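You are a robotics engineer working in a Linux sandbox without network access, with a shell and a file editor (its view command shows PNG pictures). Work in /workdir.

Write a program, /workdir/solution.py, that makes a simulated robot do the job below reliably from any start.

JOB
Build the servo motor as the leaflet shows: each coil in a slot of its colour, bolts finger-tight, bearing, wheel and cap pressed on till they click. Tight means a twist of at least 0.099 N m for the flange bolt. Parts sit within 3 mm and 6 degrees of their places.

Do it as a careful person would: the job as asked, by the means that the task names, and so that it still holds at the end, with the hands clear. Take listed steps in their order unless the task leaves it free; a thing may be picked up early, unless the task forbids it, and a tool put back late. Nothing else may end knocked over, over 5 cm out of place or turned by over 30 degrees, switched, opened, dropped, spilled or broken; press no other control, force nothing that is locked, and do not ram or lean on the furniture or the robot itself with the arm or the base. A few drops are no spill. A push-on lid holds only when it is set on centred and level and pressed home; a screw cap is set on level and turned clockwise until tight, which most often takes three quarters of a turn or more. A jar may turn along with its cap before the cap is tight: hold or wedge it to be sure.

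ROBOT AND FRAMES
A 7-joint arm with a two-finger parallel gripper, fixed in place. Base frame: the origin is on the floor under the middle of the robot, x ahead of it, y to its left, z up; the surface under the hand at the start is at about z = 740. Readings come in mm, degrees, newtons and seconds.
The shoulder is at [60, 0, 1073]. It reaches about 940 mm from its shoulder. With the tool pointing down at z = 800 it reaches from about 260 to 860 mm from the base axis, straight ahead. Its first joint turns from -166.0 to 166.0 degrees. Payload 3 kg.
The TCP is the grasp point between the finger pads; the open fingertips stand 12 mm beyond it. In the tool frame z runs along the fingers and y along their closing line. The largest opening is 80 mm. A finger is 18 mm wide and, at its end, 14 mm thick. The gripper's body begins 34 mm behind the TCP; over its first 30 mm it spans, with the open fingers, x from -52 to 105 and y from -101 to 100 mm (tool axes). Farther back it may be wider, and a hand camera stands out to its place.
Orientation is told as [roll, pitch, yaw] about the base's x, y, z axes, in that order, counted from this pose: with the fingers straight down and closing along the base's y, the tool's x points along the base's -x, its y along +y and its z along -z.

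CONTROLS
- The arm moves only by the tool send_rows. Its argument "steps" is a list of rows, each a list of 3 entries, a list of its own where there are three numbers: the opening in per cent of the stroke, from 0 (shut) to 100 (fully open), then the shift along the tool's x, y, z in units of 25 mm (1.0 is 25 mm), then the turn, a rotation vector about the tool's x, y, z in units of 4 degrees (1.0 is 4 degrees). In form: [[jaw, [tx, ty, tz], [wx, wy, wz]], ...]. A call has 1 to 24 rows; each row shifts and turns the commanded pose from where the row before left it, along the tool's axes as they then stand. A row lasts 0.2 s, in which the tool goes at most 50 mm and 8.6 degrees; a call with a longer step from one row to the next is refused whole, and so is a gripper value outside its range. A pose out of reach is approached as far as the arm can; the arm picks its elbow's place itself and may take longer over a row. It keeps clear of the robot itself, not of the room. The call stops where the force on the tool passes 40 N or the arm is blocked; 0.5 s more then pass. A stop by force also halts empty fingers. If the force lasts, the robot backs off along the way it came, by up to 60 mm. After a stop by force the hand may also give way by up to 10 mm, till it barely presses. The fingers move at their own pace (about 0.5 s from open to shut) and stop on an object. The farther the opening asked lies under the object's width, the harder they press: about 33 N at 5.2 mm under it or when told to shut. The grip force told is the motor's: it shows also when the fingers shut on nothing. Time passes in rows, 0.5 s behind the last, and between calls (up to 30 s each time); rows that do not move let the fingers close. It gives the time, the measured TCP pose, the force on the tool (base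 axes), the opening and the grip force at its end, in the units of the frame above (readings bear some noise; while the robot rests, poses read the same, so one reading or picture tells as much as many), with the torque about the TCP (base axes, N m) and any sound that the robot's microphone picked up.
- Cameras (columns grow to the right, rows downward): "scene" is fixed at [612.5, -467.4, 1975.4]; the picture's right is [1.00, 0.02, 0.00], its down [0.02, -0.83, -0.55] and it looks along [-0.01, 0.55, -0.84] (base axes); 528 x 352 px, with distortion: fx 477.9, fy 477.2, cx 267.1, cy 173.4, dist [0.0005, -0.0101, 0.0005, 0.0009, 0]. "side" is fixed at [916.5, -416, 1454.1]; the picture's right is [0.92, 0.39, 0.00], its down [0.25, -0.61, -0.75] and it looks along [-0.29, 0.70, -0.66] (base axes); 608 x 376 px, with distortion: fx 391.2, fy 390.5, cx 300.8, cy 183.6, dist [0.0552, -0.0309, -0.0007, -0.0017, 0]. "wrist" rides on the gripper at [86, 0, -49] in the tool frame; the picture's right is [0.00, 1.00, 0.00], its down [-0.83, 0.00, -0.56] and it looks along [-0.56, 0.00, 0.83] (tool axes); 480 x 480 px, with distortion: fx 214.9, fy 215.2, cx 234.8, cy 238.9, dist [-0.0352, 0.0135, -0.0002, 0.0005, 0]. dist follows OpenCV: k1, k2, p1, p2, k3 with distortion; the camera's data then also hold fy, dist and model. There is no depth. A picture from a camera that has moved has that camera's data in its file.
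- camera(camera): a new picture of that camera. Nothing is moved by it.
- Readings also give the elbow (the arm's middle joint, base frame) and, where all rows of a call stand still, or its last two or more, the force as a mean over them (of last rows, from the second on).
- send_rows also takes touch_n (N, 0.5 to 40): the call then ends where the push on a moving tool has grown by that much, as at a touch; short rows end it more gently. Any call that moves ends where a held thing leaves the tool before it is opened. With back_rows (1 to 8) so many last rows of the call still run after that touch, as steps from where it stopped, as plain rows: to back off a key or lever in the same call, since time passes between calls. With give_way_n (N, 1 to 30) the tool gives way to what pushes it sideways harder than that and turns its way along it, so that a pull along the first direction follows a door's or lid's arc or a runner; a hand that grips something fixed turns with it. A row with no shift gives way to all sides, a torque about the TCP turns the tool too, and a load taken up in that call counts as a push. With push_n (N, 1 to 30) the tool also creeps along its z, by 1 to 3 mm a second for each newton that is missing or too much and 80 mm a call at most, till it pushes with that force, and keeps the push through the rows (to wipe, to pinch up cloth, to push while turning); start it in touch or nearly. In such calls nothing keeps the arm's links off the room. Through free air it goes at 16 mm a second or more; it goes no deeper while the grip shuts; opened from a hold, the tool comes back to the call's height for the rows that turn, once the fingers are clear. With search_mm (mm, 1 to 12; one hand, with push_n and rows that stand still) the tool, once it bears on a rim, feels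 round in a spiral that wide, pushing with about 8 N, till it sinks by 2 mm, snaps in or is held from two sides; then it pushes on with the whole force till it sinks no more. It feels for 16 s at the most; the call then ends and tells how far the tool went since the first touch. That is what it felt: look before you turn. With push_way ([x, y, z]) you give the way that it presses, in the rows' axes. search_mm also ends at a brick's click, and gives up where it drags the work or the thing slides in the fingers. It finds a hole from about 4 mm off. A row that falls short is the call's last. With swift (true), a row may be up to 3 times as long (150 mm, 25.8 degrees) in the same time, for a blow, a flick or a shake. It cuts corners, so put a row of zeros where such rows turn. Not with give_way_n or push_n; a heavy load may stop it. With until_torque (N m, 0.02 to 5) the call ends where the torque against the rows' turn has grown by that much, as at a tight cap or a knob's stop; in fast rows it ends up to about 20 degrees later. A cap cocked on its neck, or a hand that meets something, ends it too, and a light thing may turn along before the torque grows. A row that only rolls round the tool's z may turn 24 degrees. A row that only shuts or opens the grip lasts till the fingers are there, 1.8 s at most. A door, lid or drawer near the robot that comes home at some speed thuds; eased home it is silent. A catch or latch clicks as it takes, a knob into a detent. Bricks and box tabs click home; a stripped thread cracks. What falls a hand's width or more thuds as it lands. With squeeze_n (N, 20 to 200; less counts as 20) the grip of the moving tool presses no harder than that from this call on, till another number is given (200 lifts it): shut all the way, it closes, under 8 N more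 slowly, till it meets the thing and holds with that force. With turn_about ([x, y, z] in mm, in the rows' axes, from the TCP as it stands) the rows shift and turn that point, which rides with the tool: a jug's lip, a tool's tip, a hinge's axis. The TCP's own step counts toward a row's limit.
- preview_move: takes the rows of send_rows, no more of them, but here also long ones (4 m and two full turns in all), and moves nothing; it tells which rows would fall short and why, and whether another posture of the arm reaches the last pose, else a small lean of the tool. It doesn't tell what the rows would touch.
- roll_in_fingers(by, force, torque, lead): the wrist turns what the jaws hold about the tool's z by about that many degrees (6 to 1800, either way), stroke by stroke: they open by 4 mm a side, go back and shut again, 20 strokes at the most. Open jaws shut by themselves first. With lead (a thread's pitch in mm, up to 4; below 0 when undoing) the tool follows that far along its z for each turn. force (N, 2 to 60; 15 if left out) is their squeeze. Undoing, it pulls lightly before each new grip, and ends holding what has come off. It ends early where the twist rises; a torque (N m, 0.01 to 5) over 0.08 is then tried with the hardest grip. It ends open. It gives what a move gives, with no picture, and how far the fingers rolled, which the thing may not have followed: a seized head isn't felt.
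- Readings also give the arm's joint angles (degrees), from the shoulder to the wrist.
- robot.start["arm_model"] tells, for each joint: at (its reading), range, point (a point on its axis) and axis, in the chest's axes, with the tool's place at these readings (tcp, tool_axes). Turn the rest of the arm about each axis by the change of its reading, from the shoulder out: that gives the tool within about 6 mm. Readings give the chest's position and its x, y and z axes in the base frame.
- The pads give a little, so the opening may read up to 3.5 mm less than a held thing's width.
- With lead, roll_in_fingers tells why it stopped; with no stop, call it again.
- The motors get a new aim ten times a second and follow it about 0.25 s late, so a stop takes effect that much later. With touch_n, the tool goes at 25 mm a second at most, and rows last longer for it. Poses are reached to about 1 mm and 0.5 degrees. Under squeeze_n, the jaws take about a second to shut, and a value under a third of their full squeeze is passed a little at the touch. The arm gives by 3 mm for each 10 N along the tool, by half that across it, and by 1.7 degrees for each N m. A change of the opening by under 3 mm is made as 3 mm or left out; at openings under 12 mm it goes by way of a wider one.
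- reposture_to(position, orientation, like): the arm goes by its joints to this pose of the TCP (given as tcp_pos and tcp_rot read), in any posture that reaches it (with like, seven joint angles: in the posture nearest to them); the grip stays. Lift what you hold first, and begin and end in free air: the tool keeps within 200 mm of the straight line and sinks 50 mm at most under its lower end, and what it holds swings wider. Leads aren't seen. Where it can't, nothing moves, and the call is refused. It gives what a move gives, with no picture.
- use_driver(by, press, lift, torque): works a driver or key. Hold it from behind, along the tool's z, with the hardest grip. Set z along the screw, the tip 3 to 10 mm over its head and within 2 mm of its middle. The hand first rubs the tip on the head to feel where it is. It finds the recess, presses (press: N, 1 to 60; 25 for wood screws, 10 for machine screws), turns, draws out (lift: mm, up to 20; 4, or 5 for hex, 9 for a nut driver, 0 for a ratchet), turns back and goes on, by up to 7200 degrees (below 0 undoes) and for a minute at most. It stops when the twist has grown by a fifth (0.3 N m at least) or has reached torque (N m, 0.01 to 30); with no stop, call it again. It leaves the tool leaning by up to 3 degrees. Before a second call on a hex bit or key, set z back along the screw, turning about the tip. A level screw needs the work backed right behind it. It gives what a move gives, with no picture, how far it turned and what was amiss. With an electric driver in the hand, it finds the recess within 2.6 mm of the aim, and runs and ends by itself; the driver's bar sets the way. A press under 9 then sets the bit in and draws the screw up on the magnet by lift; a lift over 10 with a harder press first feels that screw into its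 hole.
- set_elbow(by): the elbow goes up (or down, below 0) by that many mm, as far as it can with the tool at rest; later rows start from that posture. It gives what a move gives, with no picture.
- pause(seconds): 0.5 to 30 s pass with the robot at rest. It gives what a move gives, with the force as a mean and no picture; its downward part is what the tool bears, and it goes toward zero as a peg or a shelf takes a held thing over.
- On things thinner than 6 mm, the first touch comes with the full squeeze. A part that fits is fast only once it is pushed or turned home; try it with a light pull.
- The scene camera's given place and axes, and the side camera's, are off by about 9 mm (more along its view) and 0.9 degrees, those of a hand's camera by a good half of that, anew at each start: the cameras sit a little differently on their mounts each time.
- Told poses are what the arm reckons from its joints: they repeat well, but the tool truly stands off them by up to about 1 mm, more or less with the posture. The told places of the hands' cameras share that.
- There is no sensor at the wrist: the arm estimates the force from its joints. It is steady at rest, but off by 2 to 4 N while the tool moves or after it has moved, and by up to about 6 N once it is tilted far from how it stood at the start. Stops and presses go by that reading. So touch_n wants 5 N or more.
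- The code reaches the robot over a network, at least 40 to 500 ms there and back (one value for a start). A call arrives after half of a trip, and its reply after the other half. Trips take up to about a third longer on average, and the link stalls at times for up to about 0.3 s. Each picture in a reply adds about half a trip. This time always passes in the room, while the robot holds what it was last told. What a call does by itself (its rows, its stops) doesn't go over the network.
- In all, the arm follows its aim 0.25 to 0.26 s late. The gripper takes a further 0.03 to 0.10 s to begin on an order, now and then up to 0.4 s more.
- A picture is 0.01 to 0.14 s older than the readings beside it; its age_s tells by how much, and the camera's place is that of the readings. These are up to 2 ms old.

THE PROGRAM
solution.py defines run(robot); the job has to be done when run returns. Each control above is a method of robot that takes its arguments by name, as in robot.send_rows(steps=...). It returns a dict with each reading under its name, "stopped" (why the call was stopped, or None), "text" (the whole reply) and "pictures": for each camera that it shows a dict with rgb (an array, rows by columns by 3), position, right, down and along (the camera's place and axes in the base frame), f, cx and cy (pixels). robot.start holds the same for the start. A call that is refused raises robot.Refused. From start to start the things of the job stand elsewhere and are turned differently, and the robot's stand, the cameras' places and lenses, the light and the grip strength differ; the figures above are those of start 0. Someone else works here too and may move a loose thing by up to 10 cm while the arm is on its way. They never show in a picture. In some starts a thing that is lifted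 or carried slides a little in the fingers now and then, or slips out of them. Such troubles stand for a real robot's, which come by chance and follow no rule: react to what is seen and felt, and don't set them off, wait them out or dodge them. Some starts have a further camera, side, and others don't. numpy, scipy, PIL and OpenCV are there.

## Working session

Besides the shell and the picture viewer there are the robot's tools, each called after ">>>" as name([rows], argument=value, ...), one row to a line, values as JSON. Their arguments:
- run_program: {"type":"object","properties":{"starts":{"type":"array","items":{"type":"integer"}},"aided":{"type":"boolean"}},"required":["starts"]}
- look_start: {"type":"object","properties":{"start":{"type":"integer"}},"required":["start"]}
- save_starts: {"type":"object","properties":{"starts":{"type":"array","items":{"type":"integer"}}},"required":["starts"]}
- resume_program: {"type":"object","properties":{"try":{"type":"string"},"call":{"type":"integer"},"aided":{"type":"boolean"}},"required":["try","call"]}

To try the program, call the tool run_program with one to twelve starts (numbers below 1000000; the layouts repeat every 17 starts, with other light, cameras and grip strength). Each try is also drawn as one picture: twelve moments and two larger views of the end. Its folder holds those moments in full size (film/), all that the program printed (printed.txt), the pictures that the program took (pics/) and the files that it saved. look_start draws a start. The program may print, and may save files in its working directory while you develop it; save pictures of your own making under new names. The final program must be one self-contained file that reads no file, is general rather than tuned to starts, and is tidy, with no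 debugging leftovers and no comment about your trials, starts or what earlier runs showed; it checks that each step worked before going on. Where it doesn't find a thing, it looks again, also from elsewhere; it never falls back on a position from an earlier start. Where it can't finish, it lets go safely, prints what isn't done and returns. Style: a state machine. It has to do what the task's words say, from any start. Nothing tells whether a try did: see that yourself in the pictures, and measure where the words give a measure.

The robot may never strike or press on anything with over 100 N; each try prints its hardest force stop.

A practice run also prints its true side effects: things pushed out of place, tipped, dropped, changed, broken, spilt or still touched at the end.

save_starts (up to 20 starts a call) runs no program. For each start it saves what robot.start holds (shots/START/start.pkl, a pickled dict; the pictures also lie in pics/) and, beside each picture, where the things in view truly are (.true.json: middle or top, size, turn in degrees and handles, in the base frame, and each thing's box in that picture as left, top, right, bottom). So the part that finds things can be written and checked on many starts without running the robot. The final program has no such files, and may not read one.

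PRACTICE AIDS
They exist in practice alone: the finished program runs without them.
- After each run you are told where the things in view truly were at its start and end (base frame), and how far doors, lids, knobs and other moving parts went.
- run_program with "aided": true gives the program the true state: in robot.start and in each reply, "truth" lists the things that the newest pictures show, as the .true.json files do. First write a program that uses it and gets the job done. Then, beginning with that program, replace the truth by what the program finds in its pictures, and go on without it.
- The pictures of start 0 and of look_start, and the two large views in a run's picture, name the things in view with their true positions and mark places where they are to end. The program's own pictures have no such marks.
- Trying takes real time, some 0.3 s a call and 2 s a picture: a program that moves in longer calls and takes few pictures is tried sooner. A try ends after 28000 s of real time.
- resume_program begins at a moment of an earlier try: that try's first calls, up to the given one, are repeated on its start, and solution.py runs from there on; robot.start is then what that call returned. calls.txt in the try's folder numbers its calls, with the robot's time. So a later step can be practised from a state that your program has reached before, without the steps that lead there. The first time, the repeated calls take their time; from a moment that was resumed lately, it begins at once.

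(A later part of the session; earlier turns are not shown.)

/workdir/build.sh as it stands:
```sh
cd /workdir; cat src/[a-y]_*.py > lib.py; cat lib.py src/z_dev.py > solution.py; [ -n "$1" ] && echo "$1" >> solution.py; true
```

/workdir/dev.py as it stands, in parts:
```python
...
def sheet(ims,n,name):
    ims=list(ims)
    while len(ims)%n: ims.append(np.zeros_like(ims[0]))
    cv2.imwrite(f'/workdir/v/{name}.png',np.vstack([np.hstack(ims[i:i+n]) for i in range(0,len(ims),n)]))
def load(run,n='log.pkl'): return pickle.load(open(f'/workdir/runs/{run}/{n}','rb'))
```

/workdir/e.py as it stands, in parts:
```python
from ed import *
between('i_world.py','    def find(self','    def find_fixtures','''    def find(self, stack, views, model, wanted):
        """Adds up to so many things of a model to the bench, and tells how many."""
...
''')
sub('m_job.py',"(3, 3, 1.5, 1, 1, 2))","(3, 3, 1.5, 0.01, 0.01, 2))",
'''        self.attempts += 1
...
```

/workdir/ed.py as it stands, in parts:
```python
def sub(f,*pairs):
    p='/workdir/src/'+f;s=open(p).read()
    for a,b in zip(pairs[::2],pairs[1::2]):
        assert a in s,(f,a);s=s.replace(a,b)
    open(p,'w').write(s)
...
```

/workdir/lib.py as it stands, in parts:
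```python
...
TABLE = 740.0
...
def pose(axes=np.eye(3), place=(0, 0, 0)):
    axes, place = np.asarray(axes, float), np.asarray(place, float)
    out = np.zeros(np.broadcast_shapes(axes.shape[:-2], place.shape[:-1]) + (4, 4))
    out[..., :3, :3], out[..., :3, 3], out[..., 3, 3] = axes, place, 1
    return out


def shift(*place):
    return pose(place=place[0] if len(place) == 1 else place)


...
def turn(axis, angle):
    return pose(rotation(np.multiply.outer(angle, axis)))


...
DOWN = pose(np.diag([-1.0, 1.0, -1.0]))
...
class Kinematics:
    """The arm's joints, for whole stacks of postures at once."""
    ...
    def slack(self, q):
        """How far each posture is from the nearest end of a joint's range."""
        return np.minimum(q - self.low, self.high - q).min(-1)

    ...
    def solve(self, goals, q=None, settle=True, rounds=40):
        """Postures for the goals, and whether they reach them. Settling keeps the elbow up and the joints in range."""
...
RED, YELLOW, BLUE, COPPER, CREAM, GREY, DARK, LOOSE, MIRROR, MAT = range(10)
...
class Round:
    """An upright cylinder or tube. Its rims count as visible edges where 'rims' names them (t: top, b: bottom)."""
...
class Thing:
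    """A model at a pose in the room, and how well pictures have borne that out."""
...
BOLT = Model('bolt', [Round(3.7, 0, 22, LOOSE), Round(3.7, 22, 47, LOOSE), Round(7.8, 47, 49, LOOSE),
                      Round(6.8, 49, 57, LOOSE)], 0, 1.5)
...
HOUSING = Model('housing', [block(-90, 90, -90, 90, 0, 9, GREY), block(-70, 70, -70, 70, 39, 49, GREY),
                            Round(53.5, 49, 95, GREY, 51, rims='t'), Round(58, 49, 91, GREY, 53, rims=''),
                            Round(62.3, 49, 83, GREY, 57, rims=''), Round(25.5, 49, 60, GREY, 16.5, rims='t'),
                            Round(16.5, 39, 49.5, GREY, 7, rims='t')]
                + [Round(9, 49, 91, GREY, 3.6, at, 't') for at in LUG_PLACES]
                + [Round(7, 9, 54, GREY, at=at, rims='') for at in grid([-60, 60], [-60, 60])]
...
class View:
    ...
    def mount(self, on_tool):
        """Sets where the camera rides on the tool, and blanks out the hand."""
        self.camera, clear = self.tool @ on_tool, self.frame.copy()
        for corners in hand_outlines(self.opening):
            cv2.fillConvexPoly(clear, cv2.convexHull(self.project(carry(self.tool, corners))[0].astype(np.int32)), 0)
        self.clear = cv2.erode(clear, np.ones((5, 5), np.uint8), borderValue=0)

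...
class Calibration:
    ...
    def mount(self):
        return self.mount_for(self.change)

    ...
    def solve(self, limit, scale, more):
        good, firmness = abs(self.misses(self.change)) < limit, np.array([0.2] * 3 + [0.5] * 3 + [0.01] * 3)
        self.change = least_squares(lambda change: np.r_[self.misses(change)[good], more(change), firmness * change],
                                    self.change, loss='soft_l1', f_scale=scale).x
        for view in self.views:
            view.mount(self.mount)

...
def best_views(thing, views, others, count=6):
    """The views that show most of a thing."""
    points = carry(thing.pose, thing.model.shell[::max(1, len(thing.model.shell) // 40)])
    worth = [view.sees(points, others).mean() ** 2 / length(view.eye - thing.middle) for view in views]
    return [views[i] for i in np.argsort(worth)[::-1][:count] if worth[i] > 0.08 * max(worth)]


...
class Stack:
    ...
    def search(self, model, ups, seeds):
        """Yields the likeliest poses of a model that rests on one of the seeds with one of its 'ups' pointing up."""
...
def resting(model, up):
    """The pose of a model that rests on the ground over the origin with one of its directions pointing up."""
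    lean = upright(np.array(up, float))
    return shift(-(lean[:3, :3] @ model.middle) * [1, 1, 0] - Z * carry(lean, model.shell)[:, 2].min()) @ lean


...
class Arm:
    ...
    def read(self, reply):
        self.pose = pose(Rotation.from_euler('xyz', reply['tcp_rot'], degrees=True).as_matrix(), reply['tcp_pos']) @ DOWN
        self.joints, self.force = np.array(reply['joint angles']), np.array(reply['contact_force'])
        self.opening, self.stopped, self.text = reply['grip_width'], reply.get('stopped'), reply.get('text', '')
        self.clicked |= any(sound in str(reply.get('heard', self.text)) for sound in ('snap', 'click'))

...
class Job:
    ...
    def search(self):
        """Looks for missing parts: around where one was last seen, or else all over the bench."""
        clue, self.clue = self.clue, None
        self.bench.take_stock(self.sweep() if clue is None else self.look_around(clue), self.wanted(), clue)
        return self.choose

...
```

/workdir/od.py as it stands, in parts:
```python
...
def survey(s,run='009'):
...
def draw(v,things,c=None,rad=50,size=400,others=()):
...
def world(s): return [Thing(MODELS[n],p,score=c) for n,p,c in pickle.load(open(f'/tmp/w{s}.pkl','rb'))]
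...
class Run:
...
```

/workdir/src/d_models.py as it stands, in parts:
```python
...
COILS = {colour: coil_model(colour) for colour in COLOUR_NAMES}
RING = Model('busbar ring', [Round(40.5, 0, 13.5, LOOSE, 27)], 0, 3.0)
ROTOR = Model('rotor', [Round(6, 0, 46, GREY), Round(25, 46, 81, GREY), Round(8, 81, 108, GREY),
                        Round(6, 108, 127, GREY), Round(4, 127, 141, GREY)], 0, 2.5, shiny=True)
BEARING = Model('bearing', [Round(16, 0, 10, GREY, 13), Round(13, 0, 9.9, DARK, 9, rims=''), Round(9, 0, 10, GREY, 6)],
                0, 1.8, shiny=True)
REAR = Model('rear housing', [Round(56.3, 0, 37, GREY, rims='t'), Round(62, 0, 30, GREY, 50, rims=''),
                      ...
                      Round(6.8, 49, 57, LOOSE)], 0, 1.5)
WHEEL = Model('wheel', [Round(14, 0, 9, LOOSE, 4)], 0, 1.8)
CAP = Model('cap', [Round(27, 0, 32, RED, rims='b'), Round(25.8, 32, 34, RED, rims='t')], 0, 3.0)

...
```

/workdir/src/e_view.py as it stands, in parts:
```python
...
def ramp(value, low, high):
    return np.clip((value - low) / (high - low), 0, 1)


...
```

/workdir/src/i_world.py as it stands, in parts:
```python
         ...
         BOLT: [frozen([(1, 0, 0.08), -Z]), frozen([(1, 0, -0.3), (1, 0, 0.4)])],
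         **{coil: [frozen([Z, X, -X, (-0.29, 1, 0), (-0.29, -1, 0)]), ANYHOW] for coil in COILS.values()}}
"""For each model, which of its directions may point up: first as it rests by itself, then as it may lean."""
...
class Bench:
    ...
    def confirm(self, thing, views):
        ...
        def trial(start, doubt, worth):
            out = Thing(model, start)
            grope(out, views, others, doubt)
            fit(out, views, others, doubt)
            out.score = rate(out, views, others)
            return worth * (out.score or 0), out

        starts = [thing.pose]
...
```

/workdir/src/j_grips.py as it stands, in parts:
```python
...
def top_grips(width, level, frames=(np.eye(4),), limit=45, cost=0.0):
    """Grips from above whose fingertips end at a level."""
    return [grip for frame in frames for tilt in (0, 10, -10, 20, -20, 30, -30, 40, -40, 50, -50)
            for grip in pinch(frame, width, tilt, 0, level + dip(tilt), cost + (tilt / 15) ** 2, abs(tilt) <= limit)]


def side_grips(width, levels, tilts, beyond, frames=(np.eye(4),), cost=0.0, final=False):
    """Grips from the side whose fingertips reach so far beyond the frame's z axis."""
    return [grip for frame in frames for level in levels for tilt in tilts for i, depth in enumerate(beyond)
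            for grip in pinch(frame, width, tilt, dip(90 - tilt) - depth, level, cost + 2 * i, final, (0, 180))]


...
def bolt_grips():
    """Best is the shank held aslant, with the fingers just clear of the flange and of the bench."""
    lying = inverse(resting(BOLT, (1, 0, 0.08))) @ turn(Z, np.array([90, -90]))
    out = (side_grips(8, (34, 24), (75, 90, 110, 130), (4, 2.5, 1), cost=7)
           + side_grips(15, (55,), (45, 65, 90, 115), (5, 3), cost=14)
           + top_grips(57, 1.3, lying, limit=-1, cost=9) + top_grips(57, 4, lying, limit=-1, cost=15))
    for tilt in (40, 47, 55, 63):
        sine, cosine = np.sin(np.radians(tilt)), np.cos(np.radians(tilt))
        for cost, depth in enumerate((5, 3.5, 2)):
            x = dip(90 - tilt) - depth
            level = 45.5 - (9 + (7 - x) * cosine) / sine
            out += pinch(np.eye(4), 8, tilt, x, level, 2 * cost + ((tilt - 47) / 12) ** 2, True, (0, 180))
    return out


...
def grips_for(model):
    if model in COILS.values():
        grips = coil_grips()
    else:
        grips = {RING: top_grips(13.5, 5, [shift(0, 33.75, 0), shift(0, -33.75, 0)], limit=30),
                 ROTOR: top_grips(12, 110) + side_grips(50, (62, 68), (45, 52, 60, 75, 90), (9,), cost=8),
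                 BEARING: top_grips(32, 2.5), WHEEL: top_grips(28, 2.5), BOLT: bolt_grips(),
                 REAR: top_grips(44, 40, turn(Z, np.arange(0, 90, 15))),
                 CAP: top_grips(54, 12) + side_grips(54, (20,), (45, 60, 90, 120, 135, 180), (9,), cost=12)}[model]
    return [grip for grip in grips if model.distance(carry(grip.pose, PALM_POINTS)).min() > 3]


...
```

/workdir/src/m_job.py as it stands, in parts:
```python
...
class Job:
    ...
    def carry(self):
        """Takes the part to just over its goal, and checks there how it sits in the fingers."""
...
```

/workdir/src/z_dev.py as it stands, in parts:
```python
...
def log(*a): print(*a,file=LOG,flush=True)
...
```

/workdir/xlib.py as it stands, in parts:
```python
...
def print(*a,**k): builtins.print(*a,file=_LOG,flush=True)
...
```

```bash
cd /workdir
cat pl.py; sed -n 150,218p src/c_solids.py | grep -v "^$"; grep -v "^$" src/b_kin.py; grep -v "^$" src/d_hand.py
```

```text
from od import *
class R:
    def __init__(s,st): s.start=st
for s in map(int,sys.argv[1:]):
    V,M,P,T,st=survey(s);J=Job(R(st));B=J.bench;B.trace_outline(V)
    for t in world(s): (B.fixed if t.model in (HOUSING,LEAFLET,TRAY,RACK,POST,STAND) else B.loose).append(t)
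    H=B.the(HOUSING);H.pose=shift(*H.pose[:2,3],TABLE)@turn(Z,bearing_of(H.pose[:3,0]))
    for t in B.loose:
        if B.rested(t) is not None: t.pose=B.rested(t)
    J.slots=read_slots(H,[v for v in V if v.tag=='motor'],B.things(H));print(s,'yaw',bearing_of(H.pose[:3,0]).round(1),J.slots[0][0],''.join('ryb'[c] for a,c in J.slots))
    while J.steps:
        J.attempts=0;J.loose_bolts=[]
        if J.choose()!=J.inspect: print('  none',J.steps.pop(0).model.name);continue
        for k in range(4):
            t=time.time();r=J.prepare();p=J.plan;pt=J.part
            if r!=J.approach: print('  FAIL',pt.model.name,pt.middle,round(pt.tilt),round(pt.score,2),f'{time.time()-t:.1f}s');break
            sl=lambda T:int(angle_between(T[:3,2],-Z))
            if p.cost>8 or not J.target.home or time.time()-t>4: print(f'  {pt.model.name[:6]} r{length((pt.middle-B.base)[:2]):.0f} t{pt.tilt:.0f} home={J.target.home} w{p.grip.width} grip{p.grip.cost:.1f} pick{p.pick.cost:.1f}/{sl(p.pick.pose)} place{p.place.cost:.1f}/{sl(p.place.pose)} {time.time()-t:.1f}s')
            pt.pose=p.goal
            if J.target.home: break
        seat=min(J.seats(),key=lambda q:length(q[:3,3]-pt.pose[:3,3]))
        pt.pose=seat;B.loose.remove(pt);B.fitted.append(pt);J.steps.pop(0)
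        if pt.model is BOLT and not J.wanted()[BOLT]:
            for b in B.fitted[-4:]: b.pose=shift(*b.pose[:2,3],TABLE+BOLT_HOME)
        return np.min([piece.cast(eye, rays) for piece in self.pieces], 0)
    def contours(self, eye):
        """Points of all edges and outlines, their directions, and the way out of the solid at each."""
        return joined([self.edges] + [edge for piece in self.pieces for edge in piece.outline(eye, self.step)])
class Thing:
    """A model at a pose in the room, and how well pictures have borne that out."""
    def __init__(self, model, at, score=0.0):
        self.model, self.pose, self.score = model, at, score
    @property
    def middle(self):
        return self.pose[:3, :3] @ self.model.middle + self.pose[:3, 3]
    @property
    def tilt(self):
        return angle_between(self.pose[:3, 2], Z)
    def distance(self, points, within=30.0):
        """How far points are from the solid; all that is farther than 'within' counts as that far."""
        out = np.full(points.shape[:-1], within)
        offset = points - self.middle
        near = np.einsum('...i,...i', offset, offset) < (self.model.radius + within) ** 2
        if near.any():
            out[near] = np.minimum(within, self.model.distance(carry(inverse(self.pose), points[near])))
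        return out
    def cast(self, eye, rays):
        """How far rays of unit length go till they meet the solid."""
        out = np.full(len(rays), np.inf)
        offset = self.middle - eye
        near = offset @ offset - np.maximum(rays @ offset, 0) ** 2 < self.model.radius ** 2
        if near.any():
            axes = self.pose[:3, :3]
            out[near] = self.model.cast((eye - self.pose[:3, 3]) @ axes, rays[near] @ axes)
        return out
def turns_of(model):
    """The turns about its axis that leave a model as it is."""
    return turn(Z, np.arange(0, 360, model.period or 15))
def aligned(model, at, near):
    """Of the poses that make no difference to a model, the one that is turned most like another."""
    local = at[:3, :3].T @ near[:3, :3]
    angle = np.degrees(np.arctan2(local[1, 0] - local[0, 1], local[0, 0] + local[1, 1]))
    return at @ turn(Z, angle - wrap(angle, model.period) if model.period else angle)
def levelled(thing):
    """The pose of a thing; a round one that does not stand upright is turned till its y is level."""
    if thing.model.period or thing.tilt < 8:
        return thing.pose
    return thing.pose @ turn(Z, bearing_of(thing.pose[2, :3]))
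def gaps(points, things, within):
    """How far points are from the nearest of the things, up to a limit."""
    out = np.full(points.shape[:-1], within)
    if points.size:
        low, high = points.reshape(-1, 3).min(0), points.reshape(-1, 3).max(0)
        for thing in things:
            if length(np.clip(thing.middle, low, high) - thing.middle) < thing.model.radius + within:
                out = np.minimum(out, thing.distance(points, within))
    return out
# --------------------------------------------------------------------------------------------------------- kinematics
class Kinematics:
    """The arm's joints, for whole stacks of postures at once."""
    def __init__(self, start):
        model = start['arm_model']
        chest = pose(np.transpose(start['chest axes']), start['chest position'])
        self.zero = np.array(model['at'])
        self.low, self.high = np.transpose(model['range'])
        self.points = carry(chest, np.array(model['point']))
        self.axes = unit(np.array(model['axis'])) @ chest[:3, :3].T
        self.tool = chest @ pose(np.transpose(model['tool_axes']), model['tcp'])
        self.shoulder = self.points[0]
    def forward(self, q):
        """The tool's poses, and a point on each joint's axis with its direction."""
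        turns = rotation((q - self.zero)[..., None] * self.axes)
        links = pose(turns, self.points - (turns @ self.points[..., None])[..., 0])
        for i in range(1, 7):
            links[:, i] = links[:, i - 1] @ links[:, i]
        axes = links[..., :3, :3]
        points = (axes @ self.points[..., None])[..., 0] + links[..., :3, 3]
        return links[:, 6] @ self.tool, points, (axes @ self.axes[..., None])[..., 0]
    def slack(self, q):
        """How far each posture is from the nearest end of a joint's range."""
        return np.minimum(q - self.low, self.high - q).min(-1)
    def stretch(self, q):
        """A cost for postures in which the elbow is nearly straight."""
        return np.where(q[:, 3] > 45, 4 * np.exp((45 - q[:, 3]) / 10), np.inf)
    def guess(self, goals):
        """Elbow-up postures that face the goals."""
        out = goals[:, :3, 3] - 150 * goals[:, :3, 2] - self.shoulder
        q = np.tile([0.0, 20, 0, 100, 0, 60, 0], (len(goals), 1))
        q[:, 0] = bearing_of(out)
        middle = (self.low[6] + self.high[6]) / 2
        yaw = np.degrees(np.arctan2(-goals[:, 0, 1] - goals[:, 1, 0], goals[:, 1, 1] - goals[:, 0, 0]))
        q[:, 6] = middle + wrap(q[:, 0] - yaw - middle)
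        return np.clip(q, self.low + 5, self.high - 5)
    def solve(self, goals, q=None, settle=True, rounds=40):
        """Postures for the goals, and whether they reach them. Settling keeps the elbow up and the joints in range."""
        q = self.guess(goals) if q is None else np.array(np.broadcast_to(q, (len(goals), 7)), float)
        for i in range(rounds + 1):
            tool, points, axes = self.forward(q)
            move, spin = difference(tool, goals)
            error = np.concatenate([np.degrees(move / 300), spin], 1)
            reached = length(error) < 0.3
            if i == rounds or (reached.all() and not settle):
                return q, reached
            jacobian = np.concatenate([np.cross(axes, tool[:, None, :3, 3] - points) / 300, axes], 2).swapaxes(1, 2)
            pull = np.zeros_like(q)
            if settle and i < rounds - 8:
                pull = np.maximum(self.low + 20 - q, 0) - np.maximum(q - self.high + 20, 0)
                pull[:, 2] -= 0.4 * q[:, 2]
            error -= (jacobian @ pull[..., None])[..., 0]
            gram = jacobian @ jacobian.swapaxes(1, 2) + 5e-4 * np.eye(6)
            step = pull + (jacobian.swapaxes(1, 2) @ np.linalg.solve(gram, error[..., None]))[..., 0]
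            step *= np.minimum(1, 20 / np.maximum(abs(step).max(1, keepdims=True), 1e-9))
            q = np.clip(q + step, self.low + 1, self.high - 1)
# ----------------------------------------------------------------------------------------------------------- the hand
CAMERA_MOUNT = pose(np.transpose([[0, 1, 0], [-0.8269, 0, -0.5623], [-0.5623, 0, 0.8269]]), (86, 0, -48))
FINGERTIP = 12.0
FINGER_SECTIONS = np.array([[12, 9, 0, 14], [-8, 9, 0, 17], [-22, 10.5, 8, 26], [-35, 10.5, 0, 26]])
"""A finger's cross-sections: level, half width, and how far its inner and outer faces are behind the pad."""
def finger_corners(opening, side):
    return np.array([[[x, side * (opening / 2 + y), level] for x, y in
                      ((-half, inner), (half, inner), (half, outer), (-half, outer))]
                     for level, half, inner, outer in FINGER_SECTIONS])
def hand_outlines(opening):
    """The corners of the convex pieces of the hand that show in its camera's pictures."""
    yield grid([-18, 20], [-101, 101], [-34, -45])
    for side in (-1, 1):
        corners = finger_corners(opening, side)
        for i in range(len(corners) - 1):
            yield corners[i:i + 2].reshape(-1, 3)
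def skin(corners, step):
    """Points all over a box-like piece, which is given by its corners as a 2 x 2 x 2 block."""
    corners = np.reshape(corners, (2, 2, 2, 3)).astype(float)
    counts = [np.ceil(length(np.diff(corners, axis=axis)).max() / step) + 1 for axis in range(3)]
    lattice = ndimage.zoom(corners, np.r_[np.divide(counts, 2), 1], order=1, mode='nearest')
    outside = np.ones(lattice.shape[:3], bool)
    outside[1:-1, 1:-1, 1:-1] = False
    return lattice[outside]
def bar(profile, half, step):
    return skin([[x, y, z] for x, z in profile for y in (-half, half)], step)
FINGER_POINTS = np.concatenate([skin(finger_corners(0, side)[i:i + 2, [0, 1, 3, 2]], step)
                                for side in (-1, 1) for i, step in enumerate((4.5, 6, 7))])
FINGER_WAYS = np.repeat([-Y, Y], len(FINGER_POINTS) // 2, 0)
PALM_POINTS = np.concatenate([bar([(-18, -34), (18, -34), (-25, -95), (25, -95)], 101, 11),
                              bar([(-52, -45), (-28, -45), (-52, -82), (-28, -82)], 18, 10),
                              bar([(76, -62), (97, -49), (90, -82), (108, -68)], 14, 10),
                              bar([(25, -82), (78, -64), (30, -100), (86, -80)], 14, 14)])
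WRIST_BALLS = np.array([[0, 0, -135, 52], [0, -70, -132, 42], [0, 75, -125, 32], [0, 0, -190, 50], [0, 0, -245, 50.0]])
FOREARM_RADIUS = 68.0
def finger_points(opening):
    return FINGER_POINTS + np.multiply.outer(np.divide(opening, 2), FINGER_WAYS)
```

```bash
cd /workdir; cat > q.py <<'E'
from od import *
ims=[]
for s,name,pos in ((4,'rotor',None),(8,'bolt',(509,403,752))):
    V,M,P,T,S=survey(s);M=pickle.load(open(f'/tmp/m{s}.pkl','rb'));W=world(s)
    for v in V: v.mount(M if isinstance(M,np.ndarray) else M[0])
    t=next(t for t in W if t.model.name==name)
    c=t.middle if pos is None else np.array(pos,float);print(c,t.pose[:3,2],[x.middle for x in W if x.model is HOUSING])
    for v in best_views(Thing(BOLT,shift(c)),V,[],3): ims.append(draw(v,[t] if pos is None else [],c,130 if pos is None else 70,400))
sheet(ims,3,'a')
E
python3 q.py
```

```text
[ 821.61 -437.58  764.97] [ 0.65 -0.76 -0.  ] [array([ 650.12, -149.72,  787.47])]
[509. 403. 752.] [-0.64  0.77  0.06] [array([459.52, 318.49, 787.35])]
```

View /workdir/v/a.png

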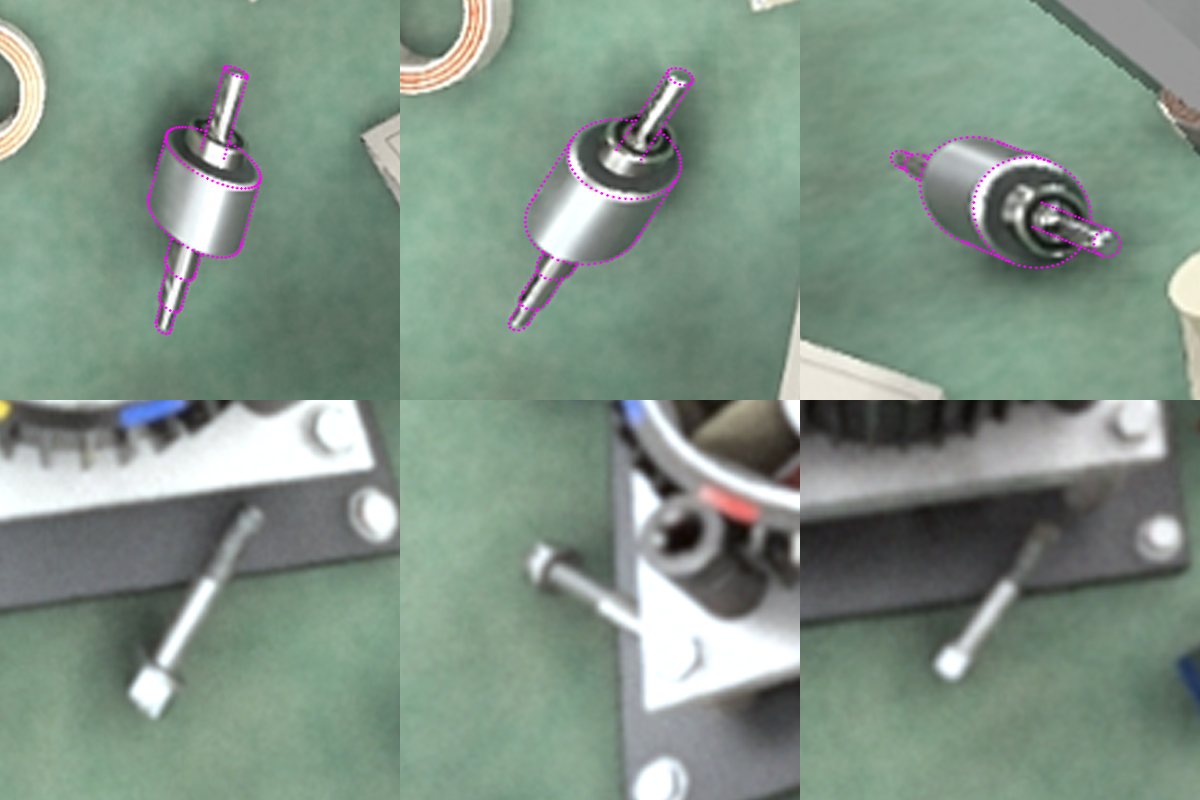

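```bash
cd /workdir; cat > q.py <<'E'
from ed import *
# models
sub('d_models.py',"[Round(6, 0, 46, GREY), Round(25, 46, 81, GREY), Round(8, 81, 108, GREY),\n                        Round(6, 108, 127, GREY), Round(4, 127, 141, GREY)]",
"[Round(6, 0, 46, GREY), Round(15.8, 33.5, 43, GREY), Round(25, 46, 81, GREY),\n                        Round(8, 81, 108, GREY), Round(6, 108, 127, GREY), Round(4, 127, 141, GREY)]",
"[Round(16, 0, 10, GREY, 13), Round(13, 0, 9.9, DARK, 9, rims=''), Round(9, 0, 10, GREY, 6)],\n                0, 1.8, shiny=True)",
"[Round(15.8, 0, 9.5, GREY, 13), Round(13, 0, 9.4, DARK, 9, rims=''),\n                            Round(9, 0, 9.5, GREY, 6.2)], 0, 1.8, shiny=True)",
"Round(14, 0, 9, LOOSE, 4)","Round(13.9, 0, 8.8, LOOSE, 3.9)",
"[Round(27, 0, 32, RED, rims='b'), Round(25.8, 32, 34, RED, rims='t')]","[Round(25.9, 0, 32.5, RED), Round(24.3, 32.5, 34.5, RED, rims='t')]")
sub('j_grips.py',"side_grips(50, (62, 68), (45, 52, 60, 75, 90), (9,), cost=8),","side_grips(50, (62, 68), (45, 52, 60, 75, 90), (9,), cost=8)\n                 + side_grips(50, (62, 55), (110, 130, 145), (9, 4), cost=12),",
"top_grips(54, 12) + side_grips(54,","top_grips(52, 12) + side_grips(52,",
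"side_grips(15, (55,), (45, 65, 90, 115), (5, 3), cost=14)","side_grips(15, (54,), (35, 45, 65, 90, 115), (5, 3, -2.5), cost=14)",
" + top_grips(57, 4, lying, limit=-1, cost=15))",")")
sub('i_world.py',"(-0.29, 1, 0), (-0.29, -1, 0)","(0.29, 1, 0), (0.29, -1, 0)",
"            return worth * (out.score or 0), out\n","            sunk = TABLE - carry(out.pose, model.shell)[:, 2].min()\n            return worth * (out.score or 0) * (1 - 0.5 * ramp(sunk, 1, 4)), out\n")
sub('m_job.py',"(-0.29, 1, 0), (-0.29, -1, 0)","(0.29, 1, 0), (0.29, -1, 0)")
E
python3 q.py; sh build.sh; cat > q.py <<'E'
from od import *
import resource
print('base mem',resource.getrusage(0).ru_maxrss//1000)
R=Run('012_start16')
for k in (4,92,100): print(R.S[k]['part'][0],R.S[k]['part'][1][2])
for u in ((0.29,1,0),(-0.29,1,0),X,-X): print(u,Thing(COILS[0],resting(COILS[0],u)).middle)
K=Kinematics(R.start)
for lean in (0,20,40,50,60):
    r=np.arange(700,950,5.);P=shift(np.c_[60+r,0*r,765+0*r])@turn(Y,-lean)@DOWN
    for flip in (0,180):
        q,ok=K.solve(P@turn(Z,flip));print(lean,flip,[(e,r[ok&(q[:,3]>e)&(K.slack(q)>4)].max(initial=0)) for e in (45,35,28)],end=' | ')
    print()
print(K.low,K.high)
E
python3 q.py; grep -v "^$" src/e_view.py
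```

```text
base mem 96
red coil [  0.34   0.94  -0.01 751.75]
blue coil [  0.37   0.93  -0.   751.32]
blue coil [  0.29   0.96   0.01 750.93]
(0.29, 1, 0) [ 0.    0.   11.96]
(-0.29, 1, 0) [ 0.    0.   17.81]
[1. 0. 0.] [ 0.   0.  10.5]
[-1. -0. -0.] [ 0.   0.  10.5]
0 0 [(45, np.float64(790.0)), (35, np.float64(795.0)), (28, np.float64(800.0))] | 0 180 [(45, np.float64(790.0)), (35, np.float64(795.0)), (28, np.float64(800.0))] | 
20 0 [(45, np.float64(845.0)), (35, np.float64(855.0)), (28, np.float64(855.0))] | 20 180 [(45, np.float64(845.0)), (35, np.float64(855.0)), (28, np.float64(855.0))] | 
40 0 [(45, np.float64(880.0)), (35, np.float64(885.0)), (28, np.float64(885.0))] | 40 180 [(45, np.float64(880.0)), (35, np.float64(885.0)), (28, np.float64(885.0))] | 
50 0 [(45, np.float64(880.0)), (35, np.float64(890.0)), (28, np.float64(890.0))] | 50 180 [(45, np.float64(880.0)), (35, np.float64(890.0)), (28, np.float64(890.0))] | 
60 0 [(45, np.float64(875.0)), (35, np.float64(880.0)), (28, np.float64(880.0))] | 60 180 [(45, np.float64(875.0)), (35, np.float64(880.0)), (28, np.float64(880.0))] | 
[-164.  -99. -164.    6. -164.  -33. -209.] [164.  99. 164. 174. 164. 179. 119.]
# ----------------------------------------------------------------------------------------------------------- pictures
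MAT_TINT = np.array([0.82, 1.0, 0.87])
def ramp(value, low, high):
    return np.clip((value - low) / (high - low), 0, 1)
def balanced(rgb):
    """A picture without its colour cast, judged by the green mat of the bench."""
    pixels = rgb[::4, ::4].reshape(-1, 3).astype(np.float32)
    green = pixels[(pixels[:, 1] > 50) & (pixels[:, 1] > 1.03 * pixels[:, ::2].max(1))]
    if len(green) < 0.04 * len(pixels):
        return rgb
    gains = MAT_TINT / np.median(green / green[:, 1:2], 0)
    return np.minimum(rgb * (gains / gains.min()), 255).astype(np.uint8)
def classify(rgb):
    """How well each pixel goes with each of the colours, from 0 to 1."""
    hue, strength, light = cv2.split(cv2.cvtColor(rgb.astype(np.float32), cv2.COLOR_RGB2HSV))
    def near(middle, half, soft):
        return ramp(abs(wrap(hue - middle)), half + soft, half)
    chroma = strength * light
    vivid = ramp(strength, 0.25, 0.4) * ramp(chroma, 10, 25)
    mat = near(140, 40, 15) * ramp(strength, 0.07, 0.16) * ramp(chroma, 4, 10)
    grey = (1 - mat) * (1 - vivid)
    layers = [near(358, 10, 8) * vivid, near(52, 12, 8) * vivid, near(218, 17, 12) * vivid,
              near(22, 13, 10) * vivid + 0.6 * grey * ramp(light, 50, 25), grey * ramp(light, 70, 130), grey,
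              grey * ramp(light, 170, 90), 1 - mat, 1 - 0.3 * mat - 0.5 * vivid * (1 - mat), mat]
    return (255 * np.minimum(np.stack(layers, -1), 1)).astype(np.uint8)
def slopes(rgb, blur):
    """Per pixel: the products xx, xy and yy of the colour slopes, summed over the channels."""
    image = cv2.GaussianBlur(np.sqrt(rgb.astype(np.float32) + 4), (0, 0), blur)
    gx, gy = cv2.Scharr(image, -1, 1, 0) / 32, cv2.Scharr(image, -1, 0, 1) / 32
    return np.stack([np.einsum('ijk,ijk->ij', a, b) for a, b in ((gx, gx), (gx, gy), (gy, gy))], -1)
def sample(image, pixels):
    flat = pixels.reshape(-1, 2).astype(np.float32)
    table = np.resize(flat, (-(-len(flat) // 256), 256, 2))
    values = cv2.remap(image, table, None, cv2.INTER_LINEAR).reshape((-1,) + image.shape[2:])
    return values[:len(flat)].reshape(pixels.shape[:-1] + image.shape[2:])
class View:
    """A picture without its lens distortion, and where it was taken from."""
    def __init__(self, picture, tool=None, opening=0.0):
        self.lens = np.array([[picture['f'], 0, picture['cx']], [0, picture.get('fy', picture['f']), picture['cy']],
                              [0, 0, 1.0]])
        self.size = picture['rgb'].shape[1::-1]
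        maps = cv2.initUndistortRectifyMap(self.lens, np.array(picture.get('dist', [0.0] * 5)), None, self.lens,
                                           self.size, cv2.CV_32FC1)
        self.rgb = cv2.remap(balanced(np.ascontiguousarray(picture['rgb'])), *maps, cv2.INTER_CUBIC)
        self.frame = cv2.remap(np.ones(self.rgb.shape[:2], np.uint8), *maps, cv2.INTER_NEAREST)
        self.camera = pose(np.c_[picture['right'], picture['down'], picture['along']], picture['position'])
        self.tool, self.opening, self.clear = tool, opening, self.frame
    def mount(self, on_tool):
        """Sets where the camera rides on the tool, and blanks out the hand."""
        self.camera, clear = self.tool @ on_tool, self.frame.copy()
        for corners in hand_outlines(self.opening):
            cv2.fillConvexPoly(clear, cv2.convexHull(self.project(carry(self.tool, corners))[0].astype(np.int32)), 0)
        self.clear = cv2.erode(clear, np.ones((5, 5), np.uint8), borderValue=0)
    @property
    def eye(self):
        return self.camera[:3, 3]
    @functools.lru_cache(maxsize=40)
    def features(self):
        return classify(cv2.GaussianBlur(self.rgb, (0, 0), 0.6)), slopes(self.rgb, 0.55)
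    def project(self, points):
        local = (points - self.eye) @ (self.camera[:3, :3] @ self.lens.T)
        return local[..., :2] / np.maximum(local[..., 2:], 1), local[..., 2]
    def rays(self, pixels):
        return unit(np.c_[pixels, np.ones(len(pixels))] @ inverse(self.lens).T @ self.camera[:3, :3].T)
    def covers(self, points):
        pixels, depth = self.project(points)
        column, row = np.clip(pixels.round(), 0, np.subtract(self.size, 1)).astype(int).T
        return (depth > 20) & (self.clear[row, column] > 0)
    def sees(self, points, things):
        """Which of the points are in the picture with none of the things in front of them."""
        seen = self.covers(points)
        for thing in things:
            offsets = points[seen] - self.eye
            seen[seen] = thing.cast(self.eye, unit(offsets)) > length(offsets)
        return seen
```

```bash
cd /workdir; awk '/GRASP \[155\]/{f=1} /RELEASE \[158\]/{f=0} f' runs/012_start13/log.txt | cut -c1-150; cat > /tmp/a.py <<'E'
import re,numpy as np
np.set_printoptions(suppress=True,precision=1,linewidth=200)
for s in (13,14,15,16):
    L=open(f'runs/012_start{s}/log.txt').read().split('\n');o=[]
    for i,l in enumerate(L):
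        if 'inhand' in l and 'true' in L[i-1]:
            V=[np.array(x.split(),float) for x in re.findall(r'\[([^\]]*)\]',l)];T=np.array(re.search(r'\[([^\]]*)\]',L[i-1]).group(1).split(','),float)
            st=next(x for x in L[i::-1] if x[:1].isupper())
            if np.abs(V[2]-T).max()>1.8 or np.abs(V[0]).max()>3 or np.abs(V[1]).max()>5: print(s,st[:22],'move',V[0],V[1],'err',V[2]-T,l.split()[-1],L[i-1].split()[-1])
E
python3 /tmp/a.py; awk '/GRASP \[230\]/{f=1} /SEARCH \[232\]/{f=0} f' runs/012_start16/log.txt | cut -c1-250;
```

```text
GRASP [155] bolt [641.6 393.5 746.1] yaw-133.6 tilt85.4 s0.33 real2075 cpu308
   #398 t825 send1  [654.1 405.7 830.4] F [0.8 0.9 0.3] w 23.4 
   #399 t829 send12 {'touch_n': 8.0} [645.1 397.7 756.5] F [0.9 0.  0.3] w 23.4 
   #400 t831 send1  [645.2 397.7 756.8] F [ 0.8 -0.2  0.4] w 6.3 
   #401 t832 send5  [645.  397.8 816.9] F [ 0.6 -1.2 -0.5] w 6.3 
   pic 113 true [551.0, 452.0, 751.0] yaw13.0 tilt98
   inhand [ 0.3 -0.2  0.1] [-0.  -0.3 -0.2] s0.46 [641.2 394.1 806.2] tilt86.0
CARRY [156] bolt [641.2 394.1 806.2] yaw-130.5 tilt86.0 s0.33 real2085 cpu308
   #403 t837 send13  [744.2  22.6 791. ] F [ 1.9  0.5 -0.1] w 6.3 
   pic 114 true [460.0, 323.0, 859.0] yaw-62.0 tilt0
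   inhand [ -5.2  -0.3 -17. ] [-0.1  2.6 -0.3] s0.64 [736.8  23.1 797.8] tilt82.7
   goal [711.7  24.  744. ] sight [0. 0. 0.]
INSERT [157] bolt [736.8  23.1 797.8] yaw179.2 tilt82.7 s0.33 real2091 cpu308
   #405 t839 send3  [745.2  24.3 775.4] F [1.8 0.  0.1] w 6.3 
   #406 t840 send2  [745.7  23.7 768.5] F [ 2.2  0.  -0.4] w 6.3 
   #407 t842 send7 {'touch_n': 7.0} [745.7  23.8 756.7] F [0.4 0.  4.1] w 6.3 
   #408 t843 send2  [744.8  24.2 756.6] F [ 1.4 -0.3  3.1] w 6.3 
13 GRASP [15] red coil [3 move [-1.7  1.   1.5] [-2.5 -0.5  2.6] err [ 2.3 -0.4 -0.7] tilt9.3 tilt5
13 GRASP [42] yellow coil move [-1.2 -0.1  0.2] [ 0.4  1.2 -0. ] err [-0.3  1.3 -2. ] tilt1.2 tilt0
13 CARRY [43] yellow coil move [ 0.5 -0.2 -0.5] [0.2 0.8 0.9] err [ 1.6 -1.1 -1.9] tilt1.1 tilt1
13 CARRY [70] blue coil [ move [0.1 0.  0.1] [-0.1 -0.1 -0.2] err [ 1.8  0.7 -1.6] tilt0.4 tilt2
13 GRASP [87] busbar ring move [-4.   0.1  1.6] [-0.2  1.8  0.1] err [ 1.3 -0.5 -0.4] tilt1.7 tilt0
13 GRASP [111] bearing [4 move [-1.7  0.1  1.1] [ 1.1  0.  -0. ] err [ 0.8 -2.1 -1.2] tilt0.9 tilt0
13 GRASP [155] bolt [641. move [ 0.3 -0.2  0.1] [-0.  -0.3 -0.2] err [ 90.2 -57.9  55.2] tilt86.0 tilt98
13 CARRY [156] bolt [641. move [ -5.2  -0.3 -17. ] [-0.1  2.6 -0.3] err [ 276.8 -299.9  -61.2] tilt82.7 tilt0
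13 GRASP [165] bolt [550. move [-3.2 -0.1 -4.9] [0.  8.5 0. ] err [-1.6 -4.2  4.3] tilt88.3 tilt99
13 CARRY [166] bolt [546. move [-2.4 -0.   1.8] [-0.   1.6 -0. ] err [4.3 6.5 3.3] tilt76.1 tilt88
13 GRASP [177] bolt [ 19. move [ 4.9  0.3 -1.8] [-0.2 -6.8 -0.2] err [-1.6 -2.3 -2.1] tilt78.3 tilt85
13 CARRY [178] bolt [ 16. move [-0.2  0.  -0. ] [-0.2 -0.1 -0.3] err [ 1.8 -2.5  2.4] tilt0.4 tilt7
13 GRASP [186] bolt [740. move [ 0.4 -0.   0.2] [-0.1  0.9 -0.1] err [ 280.2 -298.   -52.8] tilt84.6 tilt0
13 CARRY [187] bolt [740. move [-0.7  0.1  0.5] [0.1 0.8 0.2] err [63.2 64.5 61.8] tilt1.1 tilt0
14 GRASP [111] bearing [5 move [-1.8 -0.1  1.3] [ 0.1  0.2 -0. ] err [-0.8 -1.9 -0.9] tilt0.3 tilt0
14 CARRY [112] bearing [5 move [-0.8  0.1  0.6] [-0.1 -0.3  0. ] err [-2.2 -2.3 -1.1] tilt0.4 tilt0
14 GRASP [138] bolt [528. move [ 1.3 -0.5 -2.7] [-0.6 -1.9 -0.8] err [-1.5 -1.8  1.3] tilt87.0 tilt85
14 CARRY [139] bolt [525. move [-0.9  0.1  0.3] [ 0.2 -0.6  0.3] err [-0.8  1.7  1.9] tilt0.8 tilt2
14 GRASP [147] bolt [570. move [-0.1  0.1  0.3] [-0.1  0.8  0.2] err [-48.  -71.4  59.7] tilt86.2 tilt85
14 CARRY [148] bolt [570. move [ 0.2 -0.1 -0.4] [-0.2  0.9  0.2] err [-65.6 -66.9  64.7] tilt0.9 tilt0
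15 GRASP [24] red coil [3 move [-0.8 -0.6  0.5] [1.1 0.9 0.2] err [-1.1  1.2 -2.2] tilt1.3 tilt1
15 GRASP [78] blue coil [ move [-1.2  0.5  0.7] [-1.1  1.  -0.9] err [-0.8  1.2 -2. ] tilt7.1 tilt7
15 CARRY [106] bearing [7 move [-0.7 -0.   0.4] [-0.5 -0.2 -0. ] err [ 1.4  0.4 -1.9] tilt0.4 tilt1
15 GRASP [149] bolt [673. move [ 1.  -0.1 -0.4] [ 0.1  2.3 -0.1] err [ 143.8 -139.   -54.6] tilt84.8 tilt0
15 CARRY [150] bolt [673. move [ 0.3 -0.1 -0.3] [-0.   0.9  0.1] err [-67.2  65.5  63.5] tilt1.4 tilt0
15 GRASP [168] bolt [147. move [-0.9  0.   0.5] [0.  0.3 0. ] err [-0.8  0.  -2.4] tilt82.4 tilt85
15 CARRY [169] bolt [147. move [-0.2 -0.  -0.2] [-0.   0.8 -0. ] err [ 2.  -1.9 -0.4] tilt0.9 tilt3
16 GRASP [68] blue coil [ move [-1.8  0.   1.1] [-1.2  0.1  1.9] err [ 2.7 -0.8 -0.3] tilt11.0 tilt3
16 CARRY [69] blue coil [ move [-0.4 -0.1  0.5] [-0.2  1.1  0.3] err [ 1.1 -3.2 -2.2] tilt0.8 tilt7
16 CARRY [86] blue coil [ move [ 0.3 -0.9  7.6] [2.2 0.5 0.5] err [-0.2 -0.1 -0.2] tilt2.5 tilt2
16 CARRY [178] busbar rin move [ 0.1 -0.   0.1] [ 0. -0.  0.] err [-1.8 -0.5 -0.9] tilt0.2 tilt1
16 GRASP [273] bolt [506. move [ 0.4 -0.   0.3] [-0.  1.  0.] err [ 51.3  83.3 -53.3] tilt86.3 tilt0
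16 CARRY [274] bolt [506. move [-0.1  0.1  0.2] [ 0.1  0.1 -0.2] err [ 65.7 -66.3  64.4] tilt0.3 tilt0
GRASP [230] rear housing [789.2 277.5 766.1] yaw112.8 tilt0.1 s0.63 real2306 cpu361
   #512 t1046 send1  [776.3 275.3 868.3] F [-1.2 -0.3  0.2] w 59.8 
   #513 t1050 send12 {'touch_n': 8.0} [789.  277.6 793. ] F [-1.1  0.2  1.1] w 59.8 
   #514 t1052 send1  [789.  277.5 793. ] F [-1.1  0.2  1.2] w 43.9 
   #515 t1054 send5  [789.5 277.3 853.3] F [0.3 1.1 0.6] w 0.0 stopped in row 5: the held thing left the tool; the commanded pose is now the measured one
  TROUBLE ['    ~~~~~~~~~~~~~~~^^', '  File "solution.py", line 1513, in watch_load']
RECOVER [231] rear housing [789.8 277.2 826.4] yaw112.9 tilt0.2 s0.63 real2316 cpu362
   #516 t1055 send1  [789.5 277.1 853.3] F [0.3 1.  0.4] w 29.9 
   #517 t1056 send4  [789.5 277.  893. ] F [ 0.1  0.5 -0.3] w 29.9 
```

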